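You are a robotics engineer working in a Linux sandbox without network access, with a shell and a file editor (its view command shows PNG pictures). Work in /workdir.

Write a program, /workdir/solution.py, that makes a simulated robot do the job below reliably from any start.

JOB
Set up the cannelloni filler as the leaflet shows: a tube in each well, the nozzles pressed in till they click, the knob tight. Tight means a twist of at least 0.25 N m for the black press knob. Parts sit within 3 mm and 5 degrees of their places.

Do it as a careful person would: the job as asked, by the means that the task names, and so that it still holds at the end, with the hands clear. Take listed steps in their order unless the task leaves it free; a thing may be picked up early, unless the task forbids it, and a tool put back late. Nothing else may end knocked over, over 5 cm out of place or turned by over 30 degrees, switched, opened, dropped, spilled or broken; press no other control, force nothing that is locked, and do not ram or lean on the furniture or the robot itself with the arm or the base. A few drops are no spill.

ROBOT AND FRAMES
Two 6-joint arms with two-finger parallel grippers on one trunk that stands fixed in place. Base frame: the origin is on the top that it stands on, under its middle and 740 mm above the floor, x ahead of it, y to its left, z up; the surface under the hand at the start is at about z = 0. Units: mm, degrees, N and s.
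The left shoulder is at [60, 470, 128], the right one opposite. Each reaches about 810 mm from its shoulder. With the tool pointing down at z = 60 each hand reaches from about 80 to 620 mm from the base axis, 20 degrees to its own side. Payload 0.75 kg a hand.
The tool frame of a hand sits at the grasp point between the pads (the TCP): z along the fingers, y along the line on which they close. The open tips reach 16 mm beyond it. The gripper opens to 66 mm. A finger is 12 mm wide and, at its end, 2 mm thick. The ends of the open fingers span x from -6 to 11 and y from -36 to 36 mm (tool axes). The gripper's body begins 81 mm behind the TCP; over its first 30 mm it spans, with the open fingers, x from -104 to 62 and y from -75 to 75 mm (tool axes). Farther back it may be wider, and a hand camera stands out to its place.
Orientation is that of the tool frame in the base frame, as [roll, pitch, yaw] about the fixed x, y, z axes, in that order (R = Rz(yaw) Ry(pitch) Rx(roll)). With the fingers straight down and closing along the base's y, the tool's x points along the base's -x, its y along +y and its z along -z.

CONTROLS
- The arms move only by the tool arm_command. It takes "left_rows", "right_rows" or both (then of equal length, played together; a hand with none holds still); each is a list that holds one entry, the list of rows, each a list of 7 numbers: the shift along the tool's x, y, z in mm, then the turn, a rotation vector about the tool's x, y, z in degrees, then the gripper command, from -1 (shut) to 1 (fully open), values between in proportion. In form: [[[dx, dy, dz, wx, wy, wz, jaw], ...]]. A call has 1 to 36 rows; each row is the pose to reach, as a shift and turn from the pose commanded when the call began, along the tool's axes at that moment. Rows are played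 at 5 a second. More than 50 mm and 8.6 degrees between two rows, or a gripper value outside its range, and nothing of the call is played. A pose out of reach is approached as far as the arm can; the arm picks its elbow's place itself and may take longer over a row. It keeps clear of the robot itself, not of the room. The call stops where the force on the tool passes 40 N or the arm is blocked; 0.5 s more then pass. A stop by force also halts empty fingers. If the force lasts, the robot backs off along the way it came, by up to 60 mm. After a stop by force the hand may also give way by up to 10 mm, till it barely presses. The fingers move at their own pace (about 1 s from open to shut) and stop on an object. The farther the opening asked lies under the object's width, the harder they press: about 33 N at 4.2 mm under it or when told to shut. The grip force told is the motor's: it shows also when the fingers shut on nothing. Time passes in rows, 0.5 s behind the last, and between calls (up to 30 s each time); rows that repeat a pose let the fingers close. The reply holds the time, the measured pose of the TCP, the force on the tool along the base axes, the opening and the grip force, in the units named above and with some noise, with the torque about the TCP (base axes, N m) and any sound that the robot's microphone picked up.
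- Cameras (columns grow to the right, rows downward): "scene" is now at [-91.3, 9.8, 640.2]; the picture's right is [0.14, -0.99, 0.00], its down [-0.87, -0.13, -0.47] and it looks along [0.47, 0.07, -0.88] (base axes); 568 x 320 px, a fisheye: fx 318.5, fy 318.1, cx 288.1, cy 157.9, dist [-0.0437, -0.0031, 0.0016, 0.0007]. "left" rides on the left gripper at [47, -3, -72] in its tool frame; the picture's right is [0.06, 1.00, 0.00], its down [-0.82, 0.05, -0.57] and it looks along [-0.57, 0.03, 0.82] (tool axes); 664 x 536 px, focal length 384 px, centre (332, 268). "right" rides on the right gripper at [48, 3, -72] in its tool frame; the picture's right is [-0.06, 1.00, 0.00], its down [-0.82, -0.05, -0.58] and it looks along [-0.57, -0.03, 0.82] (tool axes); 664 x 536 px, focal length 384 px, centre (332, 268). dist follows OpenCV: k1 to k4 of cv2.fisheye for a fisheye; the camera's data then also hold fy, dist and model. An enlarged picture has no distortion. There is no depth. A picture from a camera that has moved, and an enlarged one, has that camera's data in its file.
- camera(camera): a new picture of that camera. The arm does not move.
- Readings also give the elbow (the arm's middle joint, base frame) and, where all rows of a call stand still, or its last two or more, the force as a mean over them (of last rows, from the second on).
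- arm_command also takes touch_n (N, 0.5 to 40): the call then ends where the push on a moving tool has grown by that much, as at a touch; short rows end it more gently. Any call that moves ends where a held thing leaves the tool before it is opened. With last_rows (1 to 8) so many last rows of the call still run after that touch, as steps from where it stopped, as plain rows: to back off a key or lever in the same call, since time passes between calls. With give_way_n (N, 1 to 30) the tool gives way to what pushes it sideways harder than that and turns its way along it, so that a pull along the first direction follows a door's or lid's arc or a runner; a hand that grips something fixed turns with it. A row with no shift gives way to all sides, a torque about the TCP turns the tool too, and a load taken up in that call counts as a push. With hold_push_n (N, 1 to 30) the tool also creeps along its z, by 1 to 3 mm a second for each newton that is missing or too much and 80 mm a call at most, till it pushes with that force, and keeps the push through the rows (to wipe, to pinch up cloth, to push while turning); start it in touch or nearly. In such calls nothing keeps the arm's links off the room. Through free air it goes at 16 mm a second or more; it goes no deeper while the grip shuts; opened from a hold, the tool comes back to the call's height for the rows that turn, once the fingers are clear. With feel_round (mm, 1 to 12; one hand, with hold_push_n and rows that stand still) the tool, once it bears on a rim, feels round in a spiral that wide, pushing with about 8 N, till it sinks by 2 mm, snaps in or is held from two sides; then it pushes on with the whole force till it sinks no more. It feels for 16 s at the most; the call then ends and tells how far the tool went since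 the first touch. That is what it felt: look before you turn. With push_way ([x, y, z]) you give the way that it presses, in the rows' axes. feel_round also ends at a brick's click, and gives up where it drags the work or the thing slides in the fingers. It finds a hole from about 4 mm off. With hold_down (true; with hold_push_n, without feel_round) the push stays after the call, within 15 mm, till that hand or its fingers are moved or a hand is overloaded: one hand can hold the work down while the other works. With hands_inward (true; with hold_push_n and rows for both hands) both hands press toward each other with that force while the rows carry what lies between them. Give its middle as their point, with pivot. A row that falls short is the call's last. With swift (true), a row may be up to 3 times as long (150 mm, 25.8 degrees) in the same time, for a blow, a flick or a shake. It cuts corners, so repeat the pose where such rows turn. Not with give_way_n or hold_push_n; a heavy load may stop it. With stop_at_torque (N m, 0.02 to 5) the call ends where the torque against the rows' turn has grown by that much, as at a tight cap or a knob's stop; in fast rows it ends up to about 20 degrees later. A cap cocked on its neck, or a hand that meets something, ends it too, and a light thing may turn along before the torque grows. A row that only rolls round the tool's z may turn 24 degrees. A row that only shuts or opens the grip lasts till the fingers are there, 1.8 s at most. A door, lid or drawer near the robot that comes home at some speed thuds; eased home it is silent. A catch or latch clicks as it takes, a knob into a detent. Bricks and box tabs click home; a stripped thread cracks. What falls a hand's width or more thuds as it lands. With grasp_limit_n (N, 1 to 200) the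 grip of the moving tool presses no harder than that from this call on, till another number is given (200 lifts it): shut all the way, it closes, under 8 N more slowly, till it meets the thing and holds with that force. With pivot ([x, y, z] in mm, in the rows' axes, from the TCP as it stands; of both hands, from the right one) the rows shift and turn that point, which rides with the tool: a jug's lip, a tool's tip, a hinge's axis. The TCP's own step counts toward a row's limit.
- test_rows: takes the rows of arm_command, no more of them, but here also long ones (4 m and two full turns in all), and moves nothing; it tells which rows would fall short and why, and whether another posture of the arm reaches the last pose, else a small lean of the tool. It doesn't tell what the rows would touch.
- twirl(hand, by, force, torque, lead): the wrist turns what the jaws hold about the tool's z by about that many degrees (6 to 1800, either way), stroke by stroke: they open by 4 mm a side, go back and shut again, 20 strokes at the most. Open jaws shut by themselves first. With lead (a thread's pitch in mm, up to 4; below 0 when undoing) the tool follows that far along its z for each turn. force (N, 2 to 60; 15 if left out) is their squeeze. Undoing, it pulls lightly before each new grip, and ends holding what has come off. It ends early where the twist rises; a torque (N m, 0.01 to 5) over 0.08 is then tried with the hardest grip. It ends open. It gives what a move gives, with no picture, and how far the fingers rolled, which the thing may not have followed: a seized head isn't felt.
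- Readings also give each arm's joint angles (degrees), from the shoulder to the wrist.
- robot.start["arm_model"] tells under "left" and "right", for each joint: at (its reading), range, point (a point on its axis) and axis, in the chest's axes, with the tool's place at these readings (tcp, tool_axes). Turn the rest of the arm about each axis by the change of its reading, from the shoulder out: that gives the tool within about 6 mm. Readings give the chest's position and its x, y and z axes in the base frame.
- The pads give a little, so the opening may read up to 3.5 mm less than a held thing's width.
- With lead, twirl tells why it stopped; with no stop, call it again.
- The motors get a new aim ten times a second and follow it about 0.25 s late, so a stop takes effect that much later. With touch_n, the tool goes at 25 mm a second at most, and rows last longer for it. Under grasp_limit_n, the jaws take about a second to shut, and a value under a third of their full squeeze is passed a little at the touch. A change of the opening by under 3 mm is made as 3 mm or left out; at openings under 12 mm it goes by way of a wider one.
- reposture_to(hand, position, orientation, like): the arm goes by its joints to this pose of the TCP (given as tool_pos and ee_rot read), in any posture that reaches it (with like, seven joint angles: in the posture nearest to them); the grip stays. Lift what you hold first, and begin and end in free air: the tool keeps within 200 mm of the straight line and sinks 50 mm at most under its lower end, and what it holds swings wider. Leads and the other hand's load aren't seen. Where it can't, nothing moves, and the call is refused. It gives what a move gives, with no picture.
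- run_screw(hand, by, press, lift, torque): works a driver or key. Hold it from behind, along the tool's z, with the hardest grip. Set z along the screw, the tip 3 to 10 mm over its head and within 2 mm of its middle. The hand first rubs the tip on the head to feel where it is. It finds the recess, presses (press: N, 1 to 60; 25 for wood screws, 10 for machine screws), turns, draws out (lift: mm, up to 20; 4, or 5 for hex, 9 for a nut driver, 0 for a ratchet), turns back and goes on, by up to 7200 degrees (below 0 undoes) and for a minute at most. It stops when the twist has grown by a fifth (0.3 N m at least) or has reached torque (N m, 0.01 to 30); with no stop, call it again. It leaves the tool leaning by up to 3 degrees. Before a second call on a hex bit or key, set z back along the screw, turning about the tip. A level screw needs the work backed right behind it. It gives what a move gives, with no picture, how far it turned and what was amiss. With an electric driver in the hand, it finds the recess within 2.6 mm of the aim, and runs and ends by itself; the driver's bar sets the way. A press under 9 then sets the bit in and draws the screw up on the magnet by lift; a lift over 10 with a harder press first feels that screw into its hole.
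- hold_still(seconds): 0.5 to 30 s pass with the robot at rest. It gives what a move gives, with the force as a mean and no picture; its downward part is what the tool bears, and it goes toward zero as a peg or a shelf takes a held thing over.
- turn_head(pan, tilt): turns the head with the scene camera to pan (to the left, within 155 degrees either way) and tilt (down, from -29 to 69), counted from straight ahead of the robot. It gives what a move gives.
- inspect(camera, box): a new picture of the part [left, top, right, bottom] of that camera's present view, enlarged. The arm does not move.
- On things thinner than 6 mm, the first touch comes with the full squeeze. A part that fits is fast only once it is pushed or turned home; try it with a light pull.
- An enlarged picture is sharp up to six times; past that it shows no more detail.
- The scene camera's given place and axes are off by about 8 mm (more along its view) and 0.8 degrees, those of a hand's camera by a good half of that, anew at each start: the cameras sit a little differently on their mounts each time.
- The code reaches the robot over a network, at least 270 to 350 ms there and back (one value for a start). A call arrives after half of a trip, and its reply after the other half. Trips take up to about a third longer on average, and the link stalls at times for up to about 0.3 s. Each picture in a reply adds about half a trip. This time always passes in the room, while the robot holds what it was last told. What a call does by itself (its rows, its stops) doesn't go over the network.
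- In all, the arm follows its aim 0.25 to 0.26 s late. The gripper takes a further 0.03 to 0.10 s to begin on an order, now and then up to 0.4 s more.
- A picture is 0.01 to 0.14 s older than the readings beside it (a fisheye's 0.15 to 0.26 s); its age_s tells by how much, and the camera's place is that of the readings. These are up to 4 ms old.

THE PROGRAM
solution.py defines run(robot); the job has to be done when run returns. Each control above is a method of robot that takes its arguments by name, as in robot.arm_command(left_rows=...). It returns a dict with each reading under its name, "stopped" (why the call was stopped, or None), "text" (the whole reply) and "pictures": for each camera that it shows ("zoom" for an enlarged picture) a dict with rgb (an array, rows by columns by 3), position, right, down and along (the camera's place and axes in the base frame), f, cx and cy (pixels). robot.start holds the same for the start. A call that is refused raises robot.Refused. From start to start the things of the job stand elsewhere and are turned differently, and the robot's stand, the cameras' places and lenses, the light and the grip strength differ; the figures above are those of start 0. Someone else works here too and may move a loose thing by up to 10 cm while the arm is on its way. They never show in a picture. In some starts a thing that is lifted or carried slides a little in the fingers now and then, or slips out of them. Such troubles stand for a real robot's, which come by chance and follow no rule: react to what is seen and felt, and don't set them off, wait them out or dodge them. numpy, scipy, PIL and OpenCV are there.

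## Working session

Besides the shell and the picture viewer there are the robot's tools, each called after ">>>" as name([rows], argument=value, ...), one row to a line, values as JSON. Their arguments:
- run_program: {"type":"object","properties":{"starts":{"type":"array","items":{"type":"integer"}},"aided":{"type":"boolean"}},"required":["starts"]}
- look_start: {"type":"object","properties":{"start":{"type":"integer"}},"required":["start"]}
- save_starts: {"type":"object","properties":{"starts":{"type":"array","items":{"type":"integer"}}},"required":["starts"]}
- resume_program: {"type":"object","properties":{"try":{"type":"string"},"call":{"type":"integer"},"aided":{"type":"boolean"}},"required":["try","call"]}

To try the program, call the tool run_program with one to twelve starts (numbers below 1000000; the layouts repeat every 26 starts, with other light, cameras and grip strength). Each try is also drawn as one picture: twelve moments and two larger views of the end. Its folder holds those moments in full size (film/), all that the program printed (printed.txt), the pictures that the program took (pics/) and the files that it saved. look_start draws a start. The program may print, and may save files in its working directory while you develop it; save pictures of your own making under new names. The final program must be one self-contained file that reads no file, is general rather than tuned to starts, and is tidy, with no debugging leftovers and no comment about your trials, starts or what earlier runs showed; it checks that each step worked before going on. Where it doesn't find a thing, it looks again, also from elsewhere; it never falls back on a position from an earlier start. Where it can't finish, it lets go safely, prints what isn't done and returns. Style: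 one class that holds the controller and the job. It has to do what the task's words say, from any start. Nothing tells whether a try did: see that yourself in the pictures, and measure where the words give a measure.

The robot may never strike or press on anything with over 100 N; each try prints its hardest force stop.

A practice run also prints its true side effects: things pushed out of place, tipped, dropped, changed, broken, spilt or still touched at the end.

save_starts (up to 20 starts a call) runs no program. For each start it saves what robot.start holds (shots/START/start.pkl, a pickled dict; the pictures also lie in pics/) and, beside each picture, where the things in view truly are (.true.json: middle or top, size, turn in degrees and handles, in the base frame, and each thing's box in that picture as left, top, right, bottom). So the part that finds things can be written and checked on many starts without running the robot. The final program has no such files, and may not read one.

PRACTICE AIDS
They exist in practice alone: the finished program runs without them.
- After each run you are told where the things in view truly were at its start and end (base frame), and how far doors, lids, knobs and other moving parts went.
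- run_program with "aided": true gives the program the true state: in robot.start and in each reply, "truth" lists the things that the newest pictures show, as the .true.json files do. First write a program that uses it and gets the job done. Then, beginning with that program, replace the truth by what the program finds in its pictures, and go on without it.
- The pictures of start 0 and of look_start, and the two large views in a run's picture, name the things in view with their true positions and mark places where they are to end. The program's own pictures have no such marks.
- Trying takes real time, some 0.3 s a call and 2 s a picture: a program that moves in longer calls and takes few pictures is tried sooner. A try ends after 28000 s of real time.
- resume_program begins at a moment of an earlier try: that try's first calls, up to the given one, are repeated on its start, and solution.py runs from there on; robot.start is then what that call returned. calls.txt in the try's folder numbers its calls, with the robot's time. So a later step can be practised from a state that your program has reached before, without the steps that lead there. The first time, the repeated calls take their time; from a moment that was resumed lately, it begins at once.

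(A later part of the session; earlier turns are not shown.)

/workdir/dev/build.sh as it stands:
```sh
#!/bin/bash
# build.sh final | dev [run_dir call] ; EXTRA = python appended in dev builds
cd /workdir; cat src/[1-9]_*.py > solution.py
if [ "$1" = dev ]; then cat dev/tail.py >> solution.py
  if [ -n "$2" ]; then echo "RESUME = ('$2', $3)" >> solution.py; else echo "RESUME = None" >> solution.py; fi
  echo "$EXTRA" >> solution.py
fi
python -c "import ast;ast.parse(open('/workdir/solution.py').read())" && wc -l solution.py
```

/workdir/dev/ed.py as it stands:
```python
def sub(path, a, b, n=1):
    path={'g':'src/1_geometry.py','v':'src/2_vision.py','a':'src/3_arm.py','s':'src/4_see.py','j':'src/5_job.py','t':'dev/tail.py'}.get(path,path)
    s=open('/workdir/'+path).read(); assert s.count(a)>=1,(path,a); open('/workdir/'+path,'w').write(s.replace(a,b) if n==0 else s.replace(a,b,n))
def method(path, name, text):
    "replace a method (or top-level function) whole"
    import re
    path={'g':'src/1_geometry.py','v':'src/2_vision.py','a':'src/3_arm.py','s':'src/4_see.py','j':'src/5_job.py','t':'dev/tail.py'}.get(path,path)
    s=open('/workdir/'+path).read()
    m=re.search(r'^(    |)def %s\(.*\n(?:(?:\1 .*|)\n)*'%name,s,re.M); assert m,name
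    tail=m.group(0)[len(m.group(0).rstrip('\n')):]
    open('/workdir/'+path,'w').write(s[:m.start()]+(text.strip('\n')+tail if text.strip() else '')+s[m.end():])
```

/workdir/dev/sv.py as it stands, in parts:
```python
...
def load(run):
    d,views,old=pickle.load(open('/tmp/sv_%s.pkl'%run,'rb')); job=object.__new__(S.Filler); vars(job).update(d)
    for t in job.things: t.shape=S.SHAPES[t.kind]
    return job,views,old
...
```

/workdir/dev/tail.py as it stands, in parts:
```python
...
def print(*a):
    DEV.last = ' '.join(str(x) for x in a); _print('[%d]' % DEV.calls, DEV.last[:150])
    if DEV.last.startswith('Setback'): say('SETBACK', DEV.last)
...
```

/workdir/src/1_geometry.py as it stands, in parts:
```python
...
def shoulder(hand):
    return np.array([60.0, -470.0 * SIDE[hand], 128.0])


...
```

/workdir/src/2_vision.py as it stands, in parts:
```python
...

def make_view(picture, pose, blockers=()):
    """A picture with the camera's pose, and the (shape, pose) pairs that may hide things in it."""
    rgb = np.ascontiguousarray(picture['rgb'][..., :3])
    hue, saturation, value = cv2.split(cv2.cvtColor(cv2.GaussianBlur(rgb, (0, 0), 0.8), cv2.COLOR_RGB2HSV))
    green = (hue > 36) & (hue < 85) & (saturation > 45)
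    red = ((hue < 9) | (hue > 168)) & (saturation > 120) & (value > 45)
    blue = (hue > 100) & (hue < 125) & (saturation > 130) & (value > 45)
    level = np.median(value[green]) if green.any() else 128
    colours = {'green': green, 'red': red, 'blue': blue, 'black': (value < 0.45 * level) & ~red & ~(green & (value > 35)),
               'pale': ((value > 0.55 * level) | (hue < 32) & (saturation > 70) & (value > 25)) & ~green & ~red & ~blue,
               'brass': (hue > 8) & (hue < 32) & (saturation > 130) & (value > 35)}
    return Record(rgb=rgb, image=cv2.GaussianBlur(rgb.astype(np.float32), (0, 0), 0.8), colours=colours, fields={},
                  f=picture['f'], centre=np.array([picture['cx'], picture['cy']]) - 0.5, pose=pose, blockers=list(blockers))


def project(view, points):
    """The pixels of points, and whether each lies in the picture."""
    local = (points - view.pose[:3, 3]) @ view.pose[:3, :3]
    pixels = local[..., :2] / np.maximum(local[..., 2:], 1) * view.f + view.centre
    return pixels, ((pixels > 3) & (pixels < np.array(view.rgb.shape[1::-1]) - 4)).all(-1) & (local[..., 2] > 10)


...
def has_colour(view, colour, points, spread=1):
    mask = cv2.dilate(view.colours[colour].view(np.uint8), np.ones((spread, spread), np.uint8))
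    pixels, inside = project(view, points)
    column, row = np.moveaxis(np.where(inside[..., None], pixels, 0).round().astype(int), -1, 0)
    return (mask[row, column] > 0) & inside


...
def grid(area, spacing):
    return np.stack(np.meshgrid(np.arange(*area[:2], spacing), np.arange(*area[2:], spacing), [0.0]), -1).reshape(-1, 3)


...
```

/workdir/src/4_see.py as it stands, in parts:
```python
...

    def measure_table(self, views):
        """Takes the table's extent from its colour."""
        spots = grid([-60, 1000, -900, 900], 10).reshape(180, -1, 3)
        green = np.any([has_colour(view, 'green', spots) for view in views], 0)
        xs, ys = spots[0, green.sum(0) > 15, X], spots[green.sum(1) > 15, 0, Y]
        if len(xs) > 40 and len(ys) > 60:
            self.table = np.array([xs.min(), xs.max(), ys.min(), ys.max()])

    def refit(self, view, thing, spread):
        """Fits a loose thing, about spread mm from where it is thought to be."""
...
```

```bash
cd /workdir && ls shots | tr '\n' ' '; echo; ls shots/0 shots/0/pics; nproc; df -h . | tail -1; cat dev/tail.py | head -150
```

```text
0 1 10 11 12 2 3 4 5 6 7 8 9 
shots/0:
pics
start.pkl

shots/0/pics:
000_left.json
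000_left.png
000_left.true.json
000_right.json
000_right.png
000_right.true.json
000_scene.json
000_scene.png
000_scene.true.json
2
/dev/vda        252G   22G   60G  27% /


# ======== DEV ONLY
import os, pickle, time, traceback, re
np.set_printoptions(precision=1, suppress=True, linewidth=200)
DEV = Record(calls=0, n=0, log=None, truth={}, ctx='')
def say(*a):
    DEV.log.write('%3d %s\n' % (DEV.calls, ' '.join(str(x) for x in a))); DEV.log.flush()
DEV.drop_in = None; DROP = {}; DEV.drops = Counter()
DEV.last = ''; _print = print
def print(*a):
    DEV.last = ' '.join(str(x) for x in a); _print('[%d]' % DEV.calls, DEV.last[:150])
    if DEV.last.startswith('Setback'): say('SETBACK', DEV.last)
class Proxy:
    def __init__(s, robot): s.r = robot; s.start = robot.start; s.Refused = robot.Refused; os.makedirs('tape', exist_ok=True); pickle.dump(robot.start, open('tape/0000.pkl', 'wb'))
    def __getattr__(s, name):
        def call(**kw):
            if name == 'arm_command' and DEV.drop_in is not None:
                key = next(k for k in kw if k.endswith('_rows')); rows = kw[key][0]; n = DEV.drop_in
                if len(rows) > n:
                    DEV.drop_in = None; say('DROP', DEV.drop_kind, 'row', n)
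                    jaw = min(1, 2 * (PARTS[DEV.drop_kind].width + 14) / 66 - 1)
                    n = min(n, 33); rows = (rows + [rows[-1]] * 3)[:n + 3]
                    call(**{key: [rows[:n] + [row[:6] + [jaw] for row in rows[n:]]]})
                    r = dict(call(**{key: [[[0, 0, 0, 0, 0, 0, jaw]] * 3]})); r['stopped'] = 'let go for a test'
                    return r
                DEV.drop_in -= len(rows)
            r = getattr(s.r, name)(**kw); DEV.calls += 1
            pickle.dump((DEV.calls, name, kw, r), open('tape/%04d.pkl' % DEV.calls, 'wb'))
            extra = [l for l in r['text'].split('\n') if not re.match(r'(time|left_|right_|chest|head pan|taken$|.*stops so far|.* joints allow|.* times; it has)', l)]
            if extra or r['stopped']: say('  TEXT', name, r['stopped'], ' | '.join(extra)[:600])
            if 'leant' in r['text']: print('LEANT', [l for l in extra if 'leant' in l][0])
            if r.get('truth'): DEV.truth = r['truth']
            return r
        return call
def name_of(shape): return next((k for k in SHAPES if SHAPES[k] is shape), 'fingers' if shape.hulls else 'disc')
def overlay(view, shape, fit, guess, tag):
    im = (255 * (view.rgb / 255.) ** .75).astype(np.uint8)
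    for pose, c, r in ((guess, (255, 255, 0), 0), (fit.pose, (255, 0, 255), 1)):
        for u in project(view, apply(pose, outline(view, shape, pose)[:, :3]))[0]: cv2.circle(im, tuple(int(x) for x in u.round()), r, c, -1)
    DEV.n += 1; label = '%03d_%d_%s_%s' % (DEV.calls, DEV.n, tag, name_of(shape))
    cv2.putText(im, '%s %.2f %d' % (label, fit.share, fit.count), (4, im.shape[0] - 8), 0, .6, (255, 255, 0), 2)
    cv2.imwrite('ov/%s.jpg' % label, im[..., ::-1])
    say('  fit', tag, name_of(shape), 'share %.2f n %d' % (fit.share, fit.count), fit.change)
def _wrap_fit(f):
    def g(view, shape, guess, *a, **k):
        fit = f(view, shape, guess, *a, **k); who = traceback.extract_stack()[-2].name
        if who not in ('on_table', '<genexpr>', 'sightings', 'locate', 'table_fits', '<listcomp>', 'seated', 'perched') and not (who == 'refit' and view.rgb.shape[0] == 568): overlay(view, shape, fit, guess, who)
        return fit
    return g
locate, refine = _wrap_fit(locate), _wrap_fit(refine)
class Dev(Filler):
    def send(self, arm, orders, **o):
        before = arm.order
        try: super().send(arm, orders, **o)
        finally:
            h = arm.hand; who = [f.name for f in traceback.extract_stack()[-6:-1] if f.name not in ('follow', 'send', '_')][-2:]
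            say('/'.join(who), h[0], len(orders), 'pad', apply(self.tool(arm), PAD), 'err', apply(self.tool(arm), PAD) - apply(self.tool(arm, arm.goal), PAD), 'dq', np.array2string(self.joints(arm) - arm.goal, precision=2),
                'F', np.array(self.reply[h + '_ft_force']), 'w', self.width(arm), self.reply[h + '_finger_force'])
            pickle.dump(dict(call=DEV.calls, hand=h, who=who, before=before, order=arm.order, read=self.reading(arm), way=arm.way, held=arm.held and arm.held.kind,
                             wrench=self.reply[h + '_ft_force'] + self.reply[h + '_wrist_torque']), DEV.servo); DEV.servo.flush()
    def lift(self, arm):
        k = arm.held.kind
        if traceback.extract_stack()[-2].name == 'pick' and DEV.drops[k] < DROP.get(k, (0, 0))[1] and DEV.dice.random() < DROP[k][0]:
            DEV.drop_kind = k; DEV.drop_in = int(DEV.dice.integers(3, 22) if DEV.dice.random() < 0.6 else DEV.dice.integers(22, 48)); DEV.drops[k] += 1
        super().lift(arm)
    def measure_anchor(self, view, anchor):
        k = next((a.held.kind for a in self.arms if a.held), None)
        if k in HOVER and not DEV.drops['hover', k] and DEV.dice.random() < HOVER[k]: DEV.drops['hover', k] = 1; DEV.drop_kind = k; DEV.drop_in = 0
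        return super().measure_anchor(view, anchor)
    def let_go(self, arm):
        DEV.drop_in = None; super().let_go(arm)
    def holds(self, arm, thing):
        return super().holds(arm, thing) and self.reply[arm.hand + '_finger_force'] > 0.5 if DROP else super().holds(arm, thing)
    def discover(self, views, kinds, *a, **k):
        n = len(self.things); t = time.process_time(); super().discover(views, kinds, *a, **k)
        for th in self.things[n:] if self.ready else []: say('FOUND', th.kind, apply(th.pose, th.shape.middle), 'tilt %.0f' % tilt_of(th.pose), traceback.extract_stack()[-2].name, '%.0fs' % (time.process_time() - t))
    def search(self, views=None):
        super().search(views)
        if self.ready: say('TRUTH', *['%s%s t%s' % (t['name'].split()[-1][:3], np.array(t['centre']).astype(int), t.get('tilt')) for t in DEV.truth or [] if t['name'].split()[-1] in self.lost])
    def restate_order(self, arm):
        super().restate_order(arm); say('restate', arm.hand, self.reply[arm.hand + '_joint angles'])
    def calibrate(self):
        super().calibrate()
        if self.evidence: a = self.evidence[-1].arm; say('  calib', self.base.pose[:2, 3], a.offset, a.stand, untwist(inverse(CAMERA_MOUNT[a.hand]) @ a.mount))
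    def skew(self, d):
        v = super().skew(d); say('  skew %.1f' % v); return v
    def plan(self, kind):
        t = time.process_time(); p = super().plan(kind)
        say('PLAN', kind, '%.1fs' % (time.process_time() - t), p and (p.arm.hand, p.thing.pose[:3, 3], 'tilt %.0f' % (180 - tilt_of(p.grip)), 'cost %.1f' % p.cost, 'slot' if p.slot is not None else 'RELAY', (p.slot if p.slot is not None else p.spot)[:3, 3]))
        return p
    def early_plan(self, kind):
        t = time.process_time(); p = super().early_plan(kind)
        if p: say('EARLY', p.thing.kind, '%.1fs' % (time.process_time() - t), p.arm.hand, p.thing.pose[:3, 3], 'tilt %.0f' % (180 - tilt_of(p.grip)), 'cost %.1f' % p.cost, p.spot[:3, 3])
        return p
    def survey(self, views=None):
        v = super().survey(views); say('SURVEY', *['%s%s' % (t.kind[:3], apply(t.pose, t.shape.middle).round().astype(int)) for t in self.things if not t.placed]); return v
    def recover(self):
        say('RECOVER', DEV.last)
        super().recover()
    def roll(self, arm, angle, step, **o):
        super().roll(arm, angle, step, **o); say('   >> roll %.0f' % angle, 'q3 %.1f q6 %.1f' % tuple(self.reading(arm)[[2, 5]]), 'tilt %.1f' % (180 - tilt_of(self.tool(arm))), 'T', self.reply[arm.hand + '_wrist_torque'][2])
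    def take(self, kind):
        d = dict(vars(self)); d.pop('robot'); d.pop('reply'); d.pop('prepare', None)
        things = [t.shape for t in self.things]
        for t in self.things: t.shape = None
        pickle.dump(d, open('ck/%d.pkl' % DEV.calls, 'wb'))
        for t, s in zip(self.things, things): t.shape = s
        say('ADVANCE', kind, 'cpu %.0f' % time.process_time(), 'wall %.0f' % (time.time() - DEV.t0))
        super().take(kind)
def run(robot):
    os.makedirs('ov', exist_ok=True); os.makedirs('ck', exist_ok=True); DEV.log = open('log.txt', 'w'); DEV.servo = open('servo.pkl', 'wb'); DEV.t0 = time.time()
    job = Dev(Proxy(robot)); DEV.dice = np.random.default_rng(SEED + int(robot.start['pictures']['scene']['rgb'].sum()) if 'scene' in (robot.start.get('pictures') or {}) else SEED)
    try:
        if RESUME:
            vars(job).update(pickle.load(open('/workdir/runs/%s/ck/%d.pkl' % RESUME, 'rb'))); DEV.calls = RESUME[1]
            for t in job.things: t.shape = SHAPES[t.kind]
            job.ready = True
        job.work()
    except Exception:
        say(traceback.format_exc()); print('FAILED at call', DEV.calls, traceback.format_exc().split('\n')[-2])
    print('placed', sum(t.placed for t in job.things), 'cpu %.0f wall %.0f' % (time.process_time(), time.time() - DEV.t0))
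def _finder(name):
    f = getattr(Filler, name)
    def g(self, view, kind, *a):
        fits = f(self, view, kind, *a); good = [x for x in fits if x.quality > 0.3 and not self.collides(SHAPES[kind], x.pose)]
        if good and kind in self.lost: say('  CAND', name, kind, *['%s t%.0f sh%.2f n%d q%.2f;' % (apply(x.pose, SHAPES[kind].middle).round().astype(int), tilt_of(x.pose), x.share, x.count, x.quality) for x in good])
        return fits
    setattr(Dev, name, g)
for _n in ('on_table', 'seated', 'perched'): _finder(_n)
SKIP = (); SEED = 0; HOVER = {}
_remaining = Filler.remaining
Dev.remaining = lambda self, kind: 0 if kind in SKIP else _remaining(self, kind)
```

View /workdir/v/t155.png

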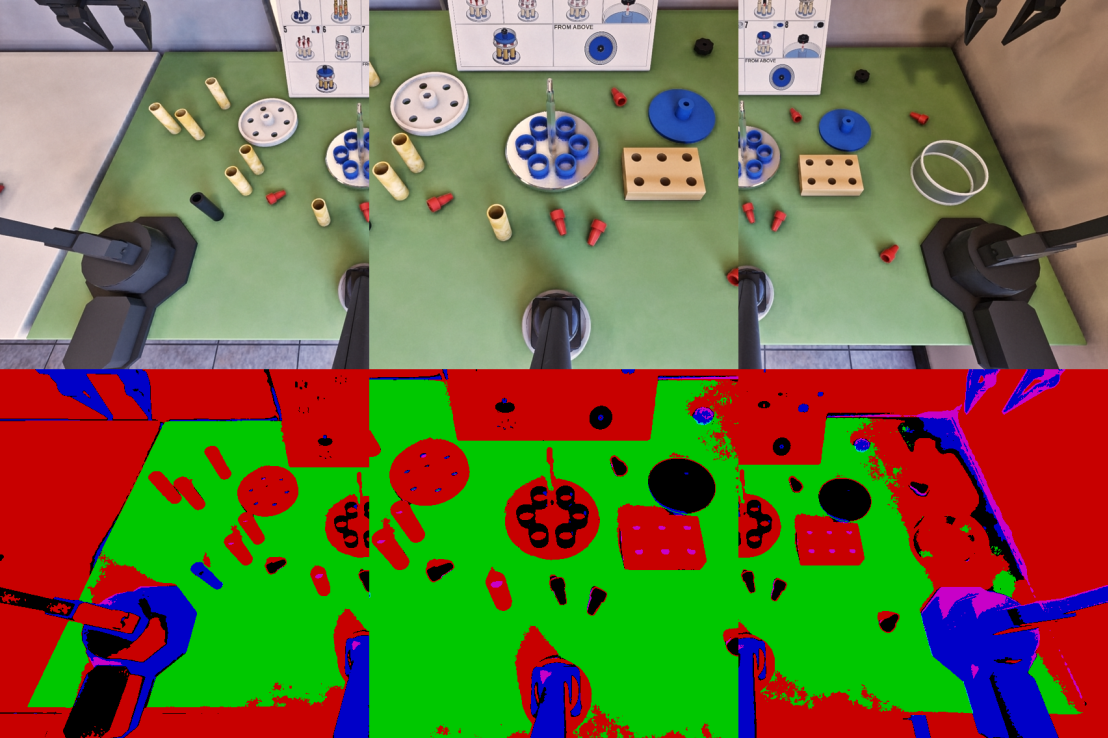

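>>> save_starts(starts=[1000,1001,1002,1003,1004,1005,1006,1007,1008,1009,1010,1011,1012,1013,1014,1015,1016,1017,1018,1019])

```text
shots/1000: start.pkl, pics/000_scene.true.json, pics/000_right.true.json, pics/000_left.true.json
shots/1001: start.pkl, pics/000_scene.true.json, pics/000_right.true.json, pics/000_left.true.json
shots/1002: start.pkl, pics/000_scene.true.json, pics/000_right.true.json, pics/000_left.true.json
shots/1003: start.pkl, pics/000_scene.true.json, pics/000_right.true.json, pics/000_left.true.json
shots/1004: start.pkl, pics/000_scene.true.json, pics/000_right.true.json, pics/000_left.true.json
shots/1005: start.pkl, pics/000_scene.true.json, pics/000_right.true.json, pics/000_left.true.json
shots/1006: start.pkl, pics/000_scene.true.json, pics/000_right.true.json, pics/000_left.true.json
shots/1007: start.pkl, pics/000_scene.true.json, pics/000_right.true.json, pics/000_left.true.json
shots/1008: start.pkl, pics/000_scene.true.json, pics/000_right.true.json, pics/000_left.true.json
shots/1009: start.pkl, pics/000_scene.true.json, pics/000_right.true.json, pics/000_left.true.json
shots/1010: start.pkl, pics/000_scene.true.json, pics/000_right.true.json, pics/000_left.true.json
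shots/1011: start.pkl, pics/000_scene.true.json, pics/000_right.true.json, pics/000_left.true.json
shots/1012: start.pkl, pics/000_scene.true.json, pics/000_right.true.json, pics/000_left.true.json
shots/1013: start.pkl, pics/000_scene.true.json, pics/000_right.true.json, pics/000_left.true.json
shots/1014: start.pkl, pics/000_scene.true.json, pics/000_right.true.json, pics/000_left.true.json
shots/1015: start.pkl, pics/000_scene.true.json, pics/000_right.true.json, pics/000_left.true.json
shots/1016: start.pkl, pics/000_scene.true.json, pics/000_right.true.json, pics/000_left.true.json
shots/1017: start.pkl, pics/000_scene.true.json, pics/000_right.true.json, pics/000_left.true.json
shots/1018: start.pkl, pics/000_scene.true.json, pics/000_right.true.json, pics/000_left.true.json
shots/1019: start.pkl, pics/000_scene.true.json, pics/000_right.true.json, pics/000_left.true.json
```

```bash
cd /workdir && ls runs | wc -l; for r in runs/*; do if [ -d $r/tape ]; then echo -n "$(basename $r) "; fi; done; echo; ls runs/036_start16 runs/036_start16/pics | head -30; cat dev/replay.py
```

```text
136
026_start52 026_start53 026_start54 026_start55 026_start56 026_start57 026_start58 026_start59 026_start60 026_start62 026_start63 026_start64 027_start56 028_start56 029_start56 030_start0 030_start7 031_start78 031_start79 031_start80 031_start81 031_start82 031_start83 031_start84 031_start85 031_start86 031_start87 031_start88 031_start90 032_start82 033_start82 034_start104 034_start105 034_start106 034_start107 034_start108 034_start109 034_start110 034_start82 037_start16 037_start21 037_start23 037_start24 037_start25 038_start16 038_start23 038_start24 038_start25 038_start39 038_start41 038_start43 038_start45 038_start46 038_start48 038_start50 038_start51 039_start50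 040_start130 040_start131 040_start132 040_start133 040_start134 040_start135 040_start136 040_start137 040_start138 040_start139 040_start140 040_start141 041_start141 042_start131 043_start130 044_start132 044_start142 044_start144 044_start146 044_start148 044_start149 044_start151 044_start153 044_start154 044_start155 044_start157 044_start159 
runs/036_start16:
calls.txt
film
film.png
pics
printed.txt
solution.py

runs/036_start16/pics:
000_left.json
000_left.png
000_right.json
000_right.png
000_scene.json
000_scene.png
006_zoom.json
006_zoom.png
007_zoom.json
007_zoom.png
008_zoom.json
008_zoom.png
011_left.json
011_left.png
014_left.json
014_left.png
019_left.json
019_left.png
021_left.json
021_left.png
024_left.json
"replay.py run_dir [upto]: runs the current dev build against the recorded replies, in /tmp/replay"
import sys,pickle,os,shutil
def tape(run):
    import glob
    for f in sorted(glob.glob('/workdir/runs/%s/tape/*.pkl'%run)): yield pickle.load(open(f,'rb'))
if __name__=='__main__':
    T=tape(sys.argv[1])
    class R:
        start=next(T);Refused=type('Refused',(Exception,),{})
        def __getattr__(s,name):
            def call(**kw):
                n,nm,k,r=next(T)
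                if nm!=name or (len(sys.argv)>2 and n>int(sys.argv[2])): print('diverged/ended at',n,nm,name);sys.stdout.flush();os._exit(0)
                return r
            return call
    shutil.rmtree('/tmp/replay',ignore_errors=True);os.makedirs('/tmp/replay');os.chdir('/tmp/replay');sys.path.insert(0,'/workdir')
    import solution;solution.run(R())
```

```bash
cd /workdir && cat runs/036_start16/pics/006_zoom.json; echo; cat > dev/heads.py <<'EOF'
"the first three head views of each run, by start"
import sys,glob,json,re,os
sys.path[:0]=['/workdir/dev','/workdir']
import numpy as np, cv2
def heads():
    out={}
    for r in sorted(glob.glob('/workdir/runs/*')):
        z=sorted(glob.glob(r+'/pics/*_zoom.json'))[:3]
        n=int(os.path.basename(r)[:3])
        if len(z)==3 and n>=20 and int(os.path.basename(z[0])[:3])<10: out[int(r.split('start')[-1])]=z
    return out
def pics(z):
    for f in z:
        p=json.load(open(f)); p['rgb']=cv2.imread(f[:-4]+'png')[...,::-1].copy()
        pose=np.eye(4); pose[:3,3]=p['position']; pose[:3,:3]=np.c_[p['right'],p['down'],p['along']]
        yield p,pose
if __name__=='__main__':
    import solution as S
    for st,z in sorted(heads().items()):
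        views=[S.make_view(p,pose) for p,pose in pics(z)]
        job=object.__new__(S.Filler); job.table=None; job.measure_table(views)
        hs=[];ss=[];vs=[]
        for area in ([200,600,-100,400],[200,600,-600,-500]):
            sp=S.grid(area,10); H=[]
            for v in views:
                px,ins=S.project(v,sp); hsv=cv2.cvtColor(cv2.GaussianBlur(v.rgb,(0,0),.8),cv2.COLOR_RGB2HSV)
                c,r=px[ins].round().astype(int).T; H.append(hsv[r,c])
            H=np.vstack(H); H=H[(H[:,0]>22)&(H[:,0]<90)&(H[:,1]>20)]
            hs.append(np.median(H,0))
        print(st,st%26,job.table,job.table[3]-job.table[2],*hs)
EOF
python dev/heads.py
```

```text
{"position": [-91.3, 0.8, 639.6], "right": [0.0115, -0.9999, 0.0], "down": [-0.8857, -0.0102, -0.4642], "along": [0.4641, 0.0053, -0.8857], "f": 455.3, "cx": 565.0, "cy": 278.2, "age_s": 0.186}
numpy/_core/fromnumeric.py:3860: RuntimeWarning: Mean of empty slice.
  return _methods._mean(a, axis=axis, dtype=dtype,
numpy/_core/_methods.py:136: RuntimeWarning: invalid value encountered in divide
  ret = um.true_divide(
Traceback (most recent call last):
  File "/workdir/dev/heads.py", line 30, in <module>
    print(st,st%26,job.table,job.table[3]-job.table[2],*hs)
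                             ~~~~~~~~~^^^
TypeError: 'NoneType' object is not subscriptable
```

```bash
cd /workdir && sed -i 's/job.table=None/job.table=np.zeros(4)/; s/n>=20/n>=24/' dev/heads.py && python dev/heads.py 2>&1 | grep -v -i warn
```

```text
  return _methods._mean(a, axis=axis, dtype=dtype,
  ret = um.true_divide(
0 0 [0. 0. 0. 0.] 0.0 [ 54.  58. 106.] [nan nan nan]
7 7 [0. 0. 0. 0.] 0.0 [ 61.  67. 122.] [nan nan nan]
13 13 [ -60.  740. -640.  640.] 1280.0 [ 54.  74. 119.] [ 39. 121.  83.]
14 14 [ -60.  740. -620.  640.] 1260.0 [ 54.  74. 105.] [ 38. 128.  70.]
15 15 [ -60.  740. -600.  680.] 1280.0 [ 49.  84. 111.] [ 38.  130.   85.5]
16 16 [ -60.  720. -630.  630.] 1260.0 [ 56.  69. 134.] [ 41. 115.  99.]
17 17 [ -60.  720. -690.  570.] 1260.0 [ 55.  72. 142.] [ 43. 109. 107.]
18 18 [ -60.  750. -640.  630.] 1270.0 [ 49.  74. 127.] [ 37.  118.5  95. ]
19 19 [ -60.  730. -630.  650.] 1280.0 [ 67.  83. 127.] [ 49.  106.5  92. ]
20 20 [ -60.  700. -560.  700.] 1260.0 [ 57.  74. 128.] [ 40. 126.  92.]
21 21 [ -60.  730. -730.  550.] 1280.0 [ 58.  70. 128.] [ 46. 102.  87.]
22 22 [ -60.  730. -650.  640.] 1290.0 [64. 77. 96.] [ 46. 110.  66.]
23 23 [ -60.  730. -630.  640.] 1270.0 [ 57.  70. 122.] [ 40. 121.  87.]
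24 24 [ -60.  700. -610.  670.] 1280.0 [ 55.  75. 141.] [ 40. 123. 108.]
25 25 [ -60.  720. -630.  660.] 1290.0 [ 57.  74. 117.] [ 41. 113.  78.]
27 1 [ -60.  720. -720.  530.] 1250.0 [ 50.  82. 116.] [ 41. 115.  77.]
28 2 [ -60.  730. -620.  640.] 1260.0 [ 54.  75. 123.] [ 40. 118.  82.]
32 6 [ -60.  720. -730.  530.] 1260.0 [ 55.  77. 112.] [ 44.  112.   76.5]
33 7 [ -60.  760. -730.  580.] 1310.0 [ 56.  71. 120.] [46. 98. 83.]
34 8 [ -60.  710. -610.  640.] 1250.0 [ 73.  71. 106.] [43. 95. 63.]
35 9 [ -60.  680. -680.  600.] 1280.0 [ 53.  74. 106.] [ 40. 116.  75.]
39 13 [ -60.  710. -610.  640.] 1250.0 [ 59.  67. 113.] [ 41. 117.  83.]
41 15 [ -60.  730. -570.  680.] 1250.0 [ 54.  71. 126.] [ 40. 120.  95.]
43 17 [ -60.  730. -660.  600.] 1260.0 [ 55.  74. 107.] [ 41. 117.  68.]
45 19 [ -60.  710. -620.  630.] 1250.0 [ 45.  88. 120.] [ 35. 133.  90.]
46 20 [ -60.  670. -590.  680.] 1270.0 [ 57.  70. 102.] [ 39. 126.  74.]
48 22 [ -60.  730. -630.  630.] 1260.0 [ 60.  64. 156.] [ 43. 103. 112.]
50 24 [ -60.  680. -580.  670.] 1250.0 [ 56.  65. 114.] [ 39. 113.  90.]
51 25 [ -60.  710. -600.  650.] 1250.0 [ 53.  74. 120.] [ 38. 123.  77.]
52 0 [ -60.  730. -630.  630.] 1260.0 [ 51.  76. 120.] [ 39. 122.  90.]
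53 1 [ -60.  720. -710.  550.] 1260.0 [ 56.  72. 114.] [ 43. 109.  75.]
54 2 [ -60.  710. -610.  620.] 1230.0 [ 56.  69. 124.] [ 40. 116.  79.]
55 3 [ -60.  730. -740.  560.] 1300.0 [ 53.  78. 115.] [ 43. 108.  87.]
56 4 [ -60.  720. -610.  650.] 1260.0 [ 50.  86. 142.] [ 40. 118.  84.]
57 5 [ -60.  740. -720.  550.] 1270.0 [ 51.  73. 137.] [ 43. 100.  97.]
58 6 [ -60.  710. -720.  520.] 1240.0 [ 52.  79. 137.] [ 42. 112.  94.]
59 7 [ -60.  700. -680.  550.] 1230.0 [ 49.  73. 151.] [ 41. 106.  99.]
60 8 [ -60.  760. -640.  660.] 1300.0 [ 58.  65. 151.] [ 44.  98. 103.]
62 10 [ -60.  730. -690.  560.] 1250.0 [ 51.  79. 103.] [ 42. 115.  65.]
63 11 [ -60.  710. -700.  550.] 1250.0 [ 58.  68. 124.] [ 45. 105.  72.]
64 12 [ -60.  670. -730.  530.] 1260.0 [ 56.  74. 145.] [45. 99. 91.]
78 0 [ -60.  750. -620.  680.] 1300.0 [ 48.  74. 158.] [ 37. 123. 123.]
79 1 [ -60.  720. -680.  560.] 1240.0 [ 58.  74. 139.] [ 45. 102.  75.]
80 2 [ -60.  700. -600.  630.] 1230.0 [ 52.  71. 132.] [ 40. 114.  85.]
81 3 [ -60.  760. -730.  560.] 1290.0 [ 53.  77. 112.] [ 44. 109.  83.]
82 4 [ -60.  750. -610.  650.] 1260.0 [ 62.  81. 135.] [ 47. 105.  79.]
83 5 [ -60.  740. -730.  550.] 1280.0 [ 54.  73. 109.] [49. 94. 88.]
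84 6 [ -60.  780. -750.  590.] 1340.0 [ 56.  70. 127.] [ 44. 102.  98.]
85 7 [ -60.  720. -740.  520.] 1260.0 [ 50.  76. 123.] [ 40. 111.  93.]
86 8 [ -60.  730. -630.  650.] 1280.0 [ 56.  70. 103.] [ 40. 119.  75.]
87 9 [ -60.  680. -680.  580.] 1260.0 [ 49.  95. 122.] [ 42. 116.  77.]
88 10 [ -60.  750. -710.  560.] 1270.0 [ 56.  70. 122.] [ 45. 104.  78.]
90 12 [ -60.  680. -630.  570.] 1200.0 [ 42.  93. 110.] [ 35. 130.  66.]
104 0 [ -60.  780. -620.  650.] 1270.0 [ 51.  71. 137.] [ 38. 120. 103.]
105 1 [ -60.  750. -720.  540.] 1260.0 [ 54.  80. 107.] [ 44. 113.  71.]
106 2 [ -60.  740. -640.  650.] 1290.0 [ 57.  77. 125.] [ 43. 119.  88.]
107 3 [ -60.  710. -690.  540.] 1230.0 [ 46.  86. 121.] [ 39. 119.  82.]
108 4 [ -60.  720. -640.  630.] 1270.0 [ 59.  63. 127.] [ 37. 116.  90.]
109 5 [ -60.  700. -710.  530.] 1240.0 [ 58.  68. 113.] [49. 91. 75.]
110 6 [ -60.  770. -760.  570.] 1330.0 [ 56.  71. 126.] [ 44. 103.  97.]
130 0 [ -60.  710. -600.  650.] 1250.0 [ 50.  75. 122.] [ 37. 124.  81.]
131 1 [ -60.  720. -750.  530.] 1280.0 [ 51.  79. 118.] [ 45. 104. 101.]
132 2 [ -60.  730. -620.  620.] 1240.0 [ 52.  83. 123.] [ 37. 130.  79.]
133 3 [ -60.  730. -750.  510.] 1260.0 [ 52.  74. 115.] [ 41. 109.  91.]
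134 4 [ -60.  700. -610.  630.] 1240.0 [ 49.  84. 116.] [ 37.  134.   80.5]
135 5 [ -60.  750. -760.  540.] 1300.0 [ 58.  75. 109.] [48. 97. 82.]
136 6 [ -60.  740. -710.  560.] 1270.0 [ 54.  61. 158.] [ 42. 101. 105.]
137 7 [ -60.  710. -710.  530.] 1240.0 [ 54.  81. 139.] [ 45. 104.  89.]
138 8 [ -60.  710. -620.  630.] 1250.0 [ 52.  86. 128.] [ 43. 113.  80.]
139 9 [ -60.  670. -670.  590.] 1260.0 [ 50.  77. 113.] [ 40.  115.   77.5]
140 10 [ -60.  730. -720.  520.] 1240.0 [ 50.  76. 135.] [ 40. 112.  92.]
141 11 [ -60.  730. -730.  540.] 1270.0 [ 55.  72. 117.] [ 43. 109.  77.]
142 12 [ -60.  680. -720.  570.] 1290.0 [ 49.  82. 126.] [ 40. 119.  91.]
144 14 [ -60.  770. -630.  670.] 1300.0 [53. 70. 93.] [ 39. 122.  64.]
146 16 [ -60.  740. -610.  650.] 1260.0 [ 65.  55. 145.] [ 38. 104.  94.]
148 18 [ -60.  750. -620.  650.] 1270.0 [ 51.  72. 122.] [ 38. 120.  90.]
149 19 [ -60.  700. -620.  610.] 1230.0 [ 45.  89. 114.] [ 36. 130.  87.]
151 21 [ -60.  720. -710.  540.] 1250.0 [ 50.  77. 133.] [ 42. 113.  85.]
153 23 [ -60.  730. -600.  650.] 1250.0 [ 46.  79. 122.] [ 34. 130.  92.]
154 24 [ -60.  680. -570.  680.] 1250.0 [ 61.  64. 115.] [ 38. 121.  84.]
155 25 [ -60.  710. -400.  640.] 1040.0 [ 43.  86. 136.] [ 34. 135. 101.]
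157 1 [ -60.  770. -750.  540.] 1290.0 [ 50.  82. 143.] [ 41.5 108.  103. ]
159 3 [ -60.  710. -720.  520.] 1240.0 [ 50.  74. 146.] [ 42. 104. 106.]
```

```bash
cd /workdir && grep -n "ARM_BASE\|def shoulder" -A2 src/1_geometry.py | head -30; cat > /tmp/e.py <<'EOF'
import sys; sys.path.insert(0,'/workdir/dev')
from ed import *
sub('v',"""    green = (hue > 36) & (hue < 85) & (saturation > 45)
""","""    green = table_pixels(hue, saturation)
""")
sub('v','''def make_view(picture''','''def table_pixels(hue, saturation):
    """Where a picture has the table's green. The limits widen where the light or the camera tints it."""
    greenish = (hue > 30) & (hue < 95) & (saturation > 30)
    tint, depth = np.median([hue[greenish], saturation[greenish]], 1) if greenish.any() else (55, 75)
    return (hue > np.clip(tint - 13, 30, 36)) & (hue < np.clip(tint + 20, 85, 95)) & (saturation > min(0.7 * depth, 45))


def make_view(picture''')
method('s','measure_table','''
    def measure_table(self, views):
        """Takes the table's extent from its colour. It reaches at least as far to the sides as the arms' feet on it."""
        spots = grid([-60, 1000, -900, 900], 10).reshape(180, -1, 3)
        green = np.any([has_colour(view, 'green', spots) for view in views], 0)
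        xs, ys = spots[0, green.sum(0) > 15, X], spots[green.sum(1) > 15, 0, Y]
        if len(xs) > 60 and len(ys) > 60:
            self.table = np.array([xs.min(), xs.max(), min(ys.min(), shoulder('right')[Y] - 90), max(ys.max(), shoulder('left')[Y])])
''')
EOF
python /tmp/e.py && bash dev/build.sh dev && python dev/heads.py 2>&1 | grep -v -i warn | awk '{print $1, $4,$5,$6,$7,$8}' | tr '\n' ';'
```

```text
78:def shoulder(hand):
79-    return np.array([60.0, -470.0 * SIDE[hand], 128.0])
80-
--
282:ARM_BASE = make_shape(solids=[(0, 0, 0, 75, 0, 160), (0, 0, 0, 108, 0, 22)], hulls=[box(-220, 0, -60, 60, 0, 70)])
283-SHOULDER_ZONE = make_shape(solids=[(0, 0, 0, 102, 75, 215)])  # the robot keeps its hands out of it
284-ARM_LINKS = [make_shape(hulls=[box(*size)]) for size in
2013 solution.py
return dtype=dtype,    ;ret     ;0 0. 0. 0.] 0.0 [;7 0. 0. 0.] 0.0 [;13 -60. 740. -640. 640.] 1280.0;14 -60. 740. -620. 640.] 1260.0;15 -60. 740. -600. 680.] 1280.0;16 -60. 720. -630. 630.] 1260.0;17 -60. 720. -690. 570.] 1260.0;18 -60. 750. -640. 630.] 1270.0;19 -60. 730. -630. 650.] 1280.0;20 -60. 700. -560. 700.] 1260.0;21 -60. 730. -730. 550.] 1280.0;22 -60. 730. -650. 640.] 1290.0;23 -60. 730. -630. 640.] 1270.0;24 -60. 700. -610. 670.] 1280.0;25 -60. 720. -630. 660.] 1290.0;27 -60. 720. -720. 530.] 1250.0;28 -60. 730. -620. 640.] 1260.0;32 -60. 720. -730. 530.] 1260.0;33 -60. 760. -730. 580.] 1310.0;34 -60. 710. -610. 640.] 1250.0;35 -60. 680. -680. 600.] 1280.0;39 -60. 710. -610. 640.] 1250.0;41 -60. 730. -570. 680.] 1250.0;43 -60. 730. -660. 600.] 1260.0;45 -60. 710. -640. 630.] 1270.0;46 -60. 670. -590. 680.] 1270.0;48 -60. 730. -630. 630.] 1260.0;50 -60. 680. -580. 670.] 1250.0;51 -60. 710. -600. 650.] 1250.0;52 -60. 730. -630. 630.] 1260.0;53 -60. 720. -710. 550.] 1260.0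;54 -60. 710. -610. 620.] 1230.0;55 -60. 730. -740. 560.] 1300.0;56 -60. 720. -610. 650.] 1260.0;57 -60. 740. -720. 550.] 1270.0;58 -60. 710. -720. 520.] 1240.0;59 -60. 700. -680. 550.] 1230.0;60 -60. 760. -640. 660.] 1300.0;62 -60. 730. -690. 560.] 1250.0;63 -60. 710. -700. 550.] 1250.0;64 -60. 670. -730. 530.] 1260.0;78 -60. 750. -630. 680.] 1310.0;79 -60. 720. -680. 560.] 1240.0;80 -60. 700. -600. 630.] 1230.0;81 -60. 760. -730. 560.] 1290.0;82 -60. 750. -610. 650.] 1260.0;83 -60. 740. -730. 550.] 1280.0;84 -60. 780. -750. 590.] 1340.0;85 -60. 720. -740. 520.] 1260.0;86 -60. 730. -630. 650.] 1280.0;87 -60. 680. -680. 580.] 1260.0;88 -60. 750. -710. 560.] 1270.0;90 -60. 680. -690. 570.] 1260.0;104 -60. 780. -620. 650.] 1270.0;105 -60. 750. -720. 540.] 1260.0;106 -60. 740. -640. 650.] 1290.0;107 -60. 710. -700. 540.] 1240.0;108 -60. 720. -640. 630.] 1270.0;109 -60. 700. -710. 530.] 1240.0;110 -60. 770. -760. 570.] 1330.0;130 -60. 710. -600. 650.] 1250.0;131 -60. 720. -750. 530.] 1280.0;132 -60. 730. -620. 620.] 1240.0;133 -60. 730. -750. 510.] 1260.0;134 -60. 700. -610. 630.] 1240.0;135 -60. 750. -760. 540.] 1300.0;136 -60. 740. -710. 560.] 1270.0;137 -60. 710. -710. 530.] 1240.0;138 -60. 710. -620. 630.] 1250.0;139 -60. 670. -670. 590.] 1260.0;140 -60. 730. -720. 520.] 1240.0;141 -60. 730. -730. 540.] 1270.0;142 -60. 680. -720. 570.] 1290.0;144 -60. 770. -630. 670.] 1300.0;146 -60. 740. -610. 650.] 1260.0;148 -60. 750. -620. 650.] 1270.0;149 -60. 700. -640. 610.] 1250.0;151 -60. 720. -710. 540.] 1250.0;153 -60. 730. -630. 650.] 1280.0;154 -60. 680. -570. 680.] 1250.0;155 -60. 710. -620. 640.] 1260.0;157 -60. 770. -750. 540.] 1290.0;159 -60. 710. -720. 520.] 1240.0;
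```

```bash
cd /workdir && cat > dev/masks.py <<'EOF'
import sys; sys.path[:0]=['/workdir/dev','/workdir']
from heads import *
import solution as S
H=heads(); rows=[]
for st in map(int,sys.argv[1:]):
    views=[S.make_view(p,pose) for p,pose in pics(H[st])]
    row=[]
    for v in views[::2]:
        m=np.zeros_like(v.rgb); m[v.colours['green']]=(0,200,0); m[v.colours['pale']]=(200,0,0); m[v.colours['black'],2]=255
        row+=[v.rgb,m]
    rows.append(np.hstack(row))
im=np.vstack(rows); cv2.imwrite('/workdir/v/masks.png',cv2.resize(im,None,fx=.55,fy=.55,interpolation=cv2.INTER_AREA)[...,::-1])
EOF
python dev/masks.py 155 90 34 146
```

```text
(no output)
```

View /workdir/v/masks.png

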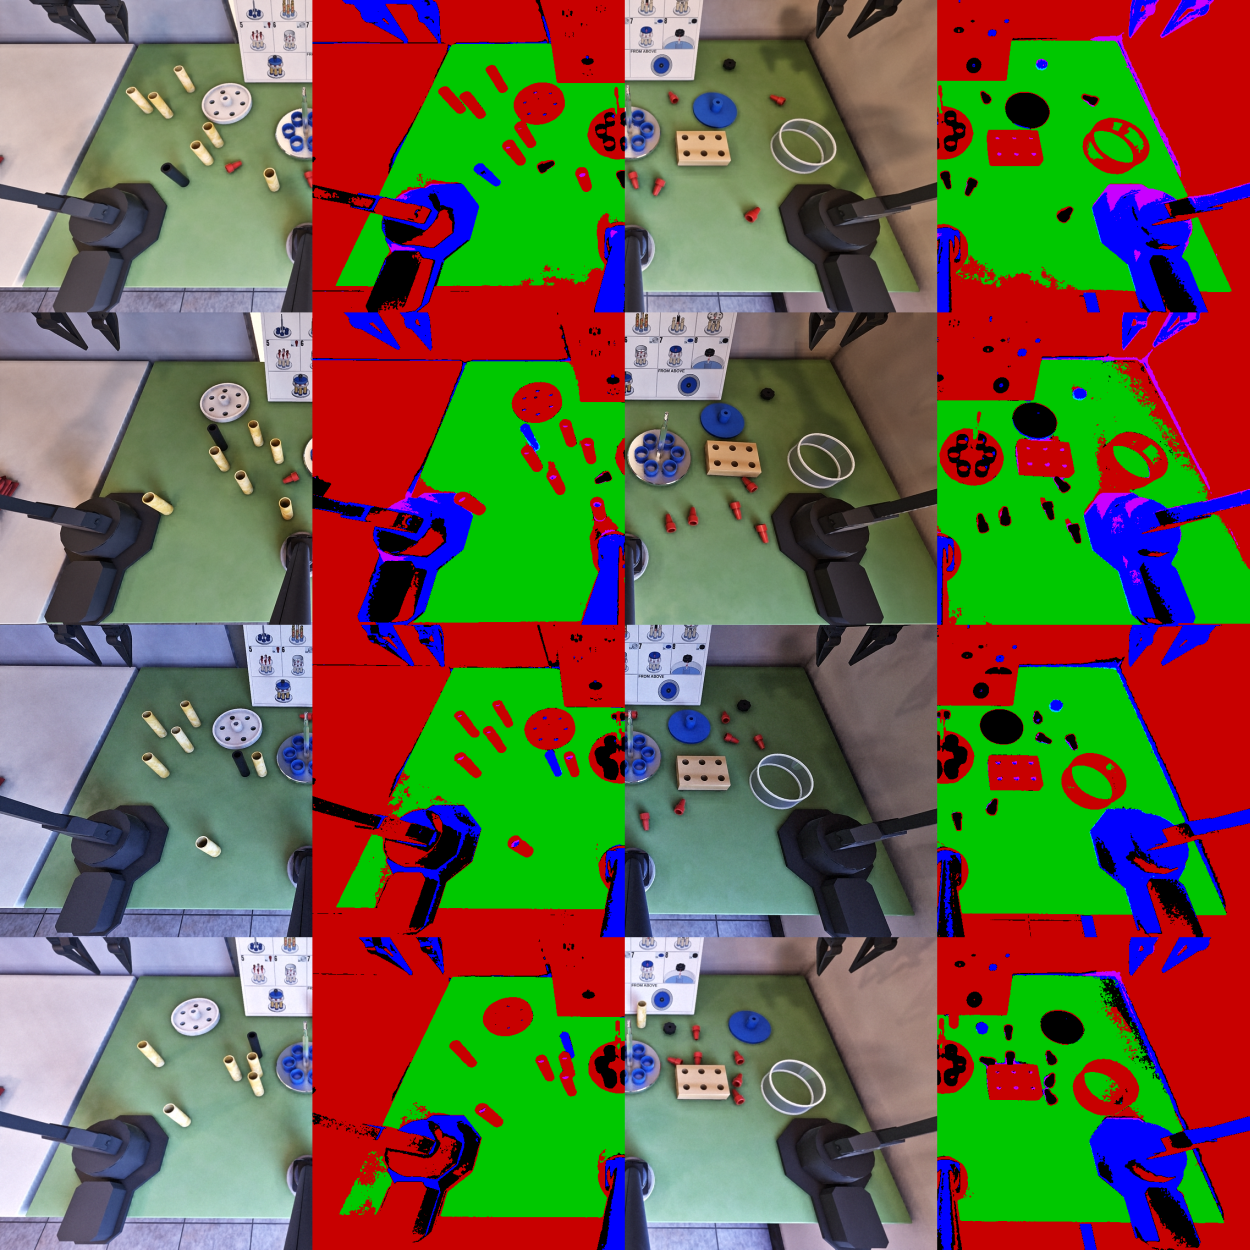

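```bash
cd /workdir && ls /tmp/sv_* 2>/dev/null | wc -l; time (echo 044_start155 044_start153 044_start149 038_start45 044_start146 044_start142 040_start134 040_start130 044_start154 040_start136 | tr ' ' '\n' | xargs -P2 -I{} sh -c 'python dev/prep.py {} 2>&1 | tail -1')
```

```text
30
044_start155 diverged 27 calls 26 was 72 things 20 18 worst 999.0 barrel missing [] cpu 19
044_start153 ok calls 36 was 36 things 20 20 worst 0.0 tube missing [] cpu 42
044_start149 ok calls 36 was 36 things 20 20 worst 0.7 nozzle missing [] cpu 37
038_start45 ok calls 36 was 36 things 20 20 worst 1.4 nozzle missing [] cpu 38
044_start146 ok calls 37 was 37 things 20 20 worst 0.0 tube missing [] cpu 39
044_start142 ok calls 37 was 37 things 20 20 worst 0.0 tube missing [] cpu 34
040_start134 ok calls 36 was 36 things 20 20 worst 0.0 tube missing [] cpu 37
040_start130 ok calls 37 was 37 things 20 20 worst 0.0 tube missing [] cpu 38
044_start154 ok calls 37 was 37 things 20 20 worst 0.0 tube missing [] cpu 36
040_start136 ok calls 36 was 36 things 20 20 worst 0.0 tube missing [] cpu 38
real	3m15.341s
user	5m56.510s
sys	0m3.206s
```

>>> save_starts(starts=[1020,1021,1022,1023,1024,1025,1026,1027,1028,1029,1030,1031,1032,1033,1034,1035,1036,1037,1038,1039])

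```text
shots/1020: start.pkl, pics/000_scene.true.json, pics/000_right.true.json, pics/000_left.true.json
shots/1021: start.pkl, pics/000_scene.true.json, pics/000_right.true.json, pics/000_left.true.json
shots/1022: start.pkl, pics/000_scene.true.json, pics/000_right.true.json, pics/000_left.true.json
shots/1023: start.pkl, pics/000_scene.true.json, pics/000_right.true.json, pics/000_left.true.json
shots/1024: start.pkl, pics/000_scene.true.json, pics/000_right.true.json, pics/000_left.true.json
shots/1025: start.pkl, pics/000_scene.true.json, pics/000_right.true.json, pics/000_left.true.json
shots/1026: start.pkl, pics/000_scene.true.json, pics/000_right.true.json, pics/000_left.true.json
shots/1027: start.pkl, pics/000_scene.true.json, pics/000_right.true.json, pics/000_left.true.json
shots/1028: start.pkl, pics/000_scene.true.json, pics/000_right.true.json, pics/000_left.true.json
shots/1029: start.pkl, pics/000_scene.true.json, pics/000_right.true.json, pics/000_left.true.json
shots/1030: start.pkl, pics/000_scene.true.json, pics/000_right.true.json, pics/000_left.true.json
shots/1031: start.pkl, pics/000_scene.true.json, pics/000_right.true.json, pics/000_left.true.json
shots/1032: start.pkl, pics/000_scene.true.json, pics/000_right.true.json, pics/000_left.true.json
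shots/1033: start.pkl, pics/000_scene.true.json, pics/000_right.true.json, pics/000_left.true.json
shots/1034: start.pkl, pics/000_scene.true.json, pics/000_right.true.json, pics/000_left.true.json
shots/1035: start.pkl, pics/000_scene.true.json, pics/000_right.true.json, pics/000_left.true.json
shots/1036: start.pkl, pics/000_scene.true.json, pics/000_right.true.json, pics/000_left.true.json
shots/1037: start.pkl, pics/000_scene.true.json, pics/000_right.true.json, pics/000_left.true.json
shots/1038: start.pkl, pics/000_scene.true.json, pics/000_right.true.json, pics/000_left.true.json
shots/1039: start.pkl, pics/000_scene.true.json, pics/000_right.true.json, pics/000_left.true.json
```

>>> save_starts(starts=[1040,1041,1042,1043,1044,1045,1046,1047,1048,1049,1050,1051,1052,1053,1054,1055,1056,1057,1058,1059])

```text
shots/1040: start.pkl, pics/000_scene.true.json, pics/000_right.true.json, pics/000_left.true.json
shots/1041: start.pkl, pics/000_scene.true.json, pics/000_right.true.json, pics/000_left.true.json
shots/1042: start.pkl, pics/000_scene.true.json, pics/000_right.true.json, pics/000_left.true.json
shots/1043: start.pkl, pics/000_scene.true.json, pics/000_right.true.json, pics/000_left.true.json
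shots/1044: start.pkl, pics/000_scene.true.json, pics/000_right.true.json, pics/000_left.true.json
shots/1045: start.pkl, pics/000_scene.true.json, pics/000_right.true.json, pics/000_left.true.json
shots/1046: start.pkl, pics/000_scene.true.json, pics/000_right.true.json, pics/000_left.true.json
shots/1047: start.pkl, pics/000_scene.true.json, pics/000_right.true.json, pics/000_left.true.json
shots/1048: start.pkl, pics/000_scene.true.json, pics/000_right.true.json, pics/000_left.true.json
shots/1049: start.pkl, pics/000_scene.true.json, pics/000_right.true.json, pics/000_left.true.json
shots/1050: start.pkl, pics/000_scene.true.json, pics/000_right.true.json, pics/000_left.true.json
shots/1051: start.pkl, pics/000_scene.true.json, pics/000_right.true.json, pics/000_left.true.json
shots/1052: start.pkl, pics/000_scene.true.json, pics/000_right.true.json, pics/000_left.true.json
shots/1053: start.pkl, pics/000_scene.true.json, pics/000_right.true.json, pics/000_left.true.json
shots/1054: start.pkl, pics/000_scene.true.json, pics/000_right.true.json, pics/000_left.true.json
shots/1055: start.pkl, pics/000_scene.true.json, pics/000_right.true.json, pics/000_left.true.json
shots/1056: start.pkl, pics/000_scene.true.json, pics/000_right.true.json, pics/000_left.true.json
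shots/1057: start.pkl, pics/000_scene.true.json, pics/000_right.true.json, pics/000_left.true.json
shots/1058: start.pkl, pics/000_scene.true.json, pics/000_right.true.json, pics/000_left.true.json
shots/1059: start.pkl, pics/000_scene.true.json, pics/000_right.true.json, pics/000_left.true.json
```

>>> save_starts(starts=[1060,1061,1062,1063,1064,1065,1066,1067,1068,1069,1070,1071,1072,1073,1074,1075,1076,1077,1078,1079])

```text
shots/1060: start.pkl, pics/000_scene.true.json, pics/000_right.true.json, pics/000_left.true.json
shots/1061: start.pkl, pics/000_scene.true.json, pics/000_right.true.json, pics/000_left.true.json
shots/1062: start.pkl, pics/000_scene.true.json, pics/000_right.true.json, pics/000_left.true.json
shots/1063: start.pkl, pics/000_scene.true.json, pics/000_right.true.json, pics/000_left.true.json
shots/1064: start.pkl, pics/000_scene.true.json, pics/000_right.true.json, pics/000_left.true.json
shots/1065: start.pkl, pics/000_scene.true.json, pics/000_right.true.json, pics/000_left.true.json
shots/1066: start.pkl, pics/000_scene.true.json, pics/000_right.true.json, pics/000_left.true.json
shots/1067: start.pkl, pics/000_scene.true.json, pics/000_right.true.json, pics/000_left.true.json
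shots/1068: start.pkl, pics/000_scene.true.json, pics/000_right.true.json, pics/000_left.true.json
shots/1069: start.pkl, pics/000_scene.true.json, pics/000_right.true.json, pics/000_left.true.json
shots/1070: start.pkl, pics/000_scene.true.json, pics/000_right.true.json, pics/000_left.true.json
shots/1071: start.pkl, pics/000_scene.true.json, pics/000_right.true.json, pics/000_left.true.json
shots/1072: start.pkl, pics/000_scene.true.json, pics/000_right.true.json, pics/000_left.true.json
shots/1073: start.pkl, pics/000_scene.true.json, pics/000_right.true.json, pics/000_left.true.json
shots/1074: start.pkl, pics/000_scene.true.json, pics/000_right.true.json, pics/000_left.true.json
shots/1075: start.pkl, pics/000_scene.true.json, pics/000_right.true.json, pics/000_left.true.json
shots/1076: start.pkl, pics/000_scene.true.json, pics/000_right.true.json, pics/000_left.true.json
shots/1077: start.pkl, pics/000_scene.true.json, pics/000_right.true.json, pics/000_left.true.json
shots/1078: start.pkl, pics/000_scene.true.json, pics/000_right.true.json, pics/000_left.true.json
shots/1079: start.pkl, pics/000_scene.true.json, pics/000_right.true.json, pics/000_left.true.json
```

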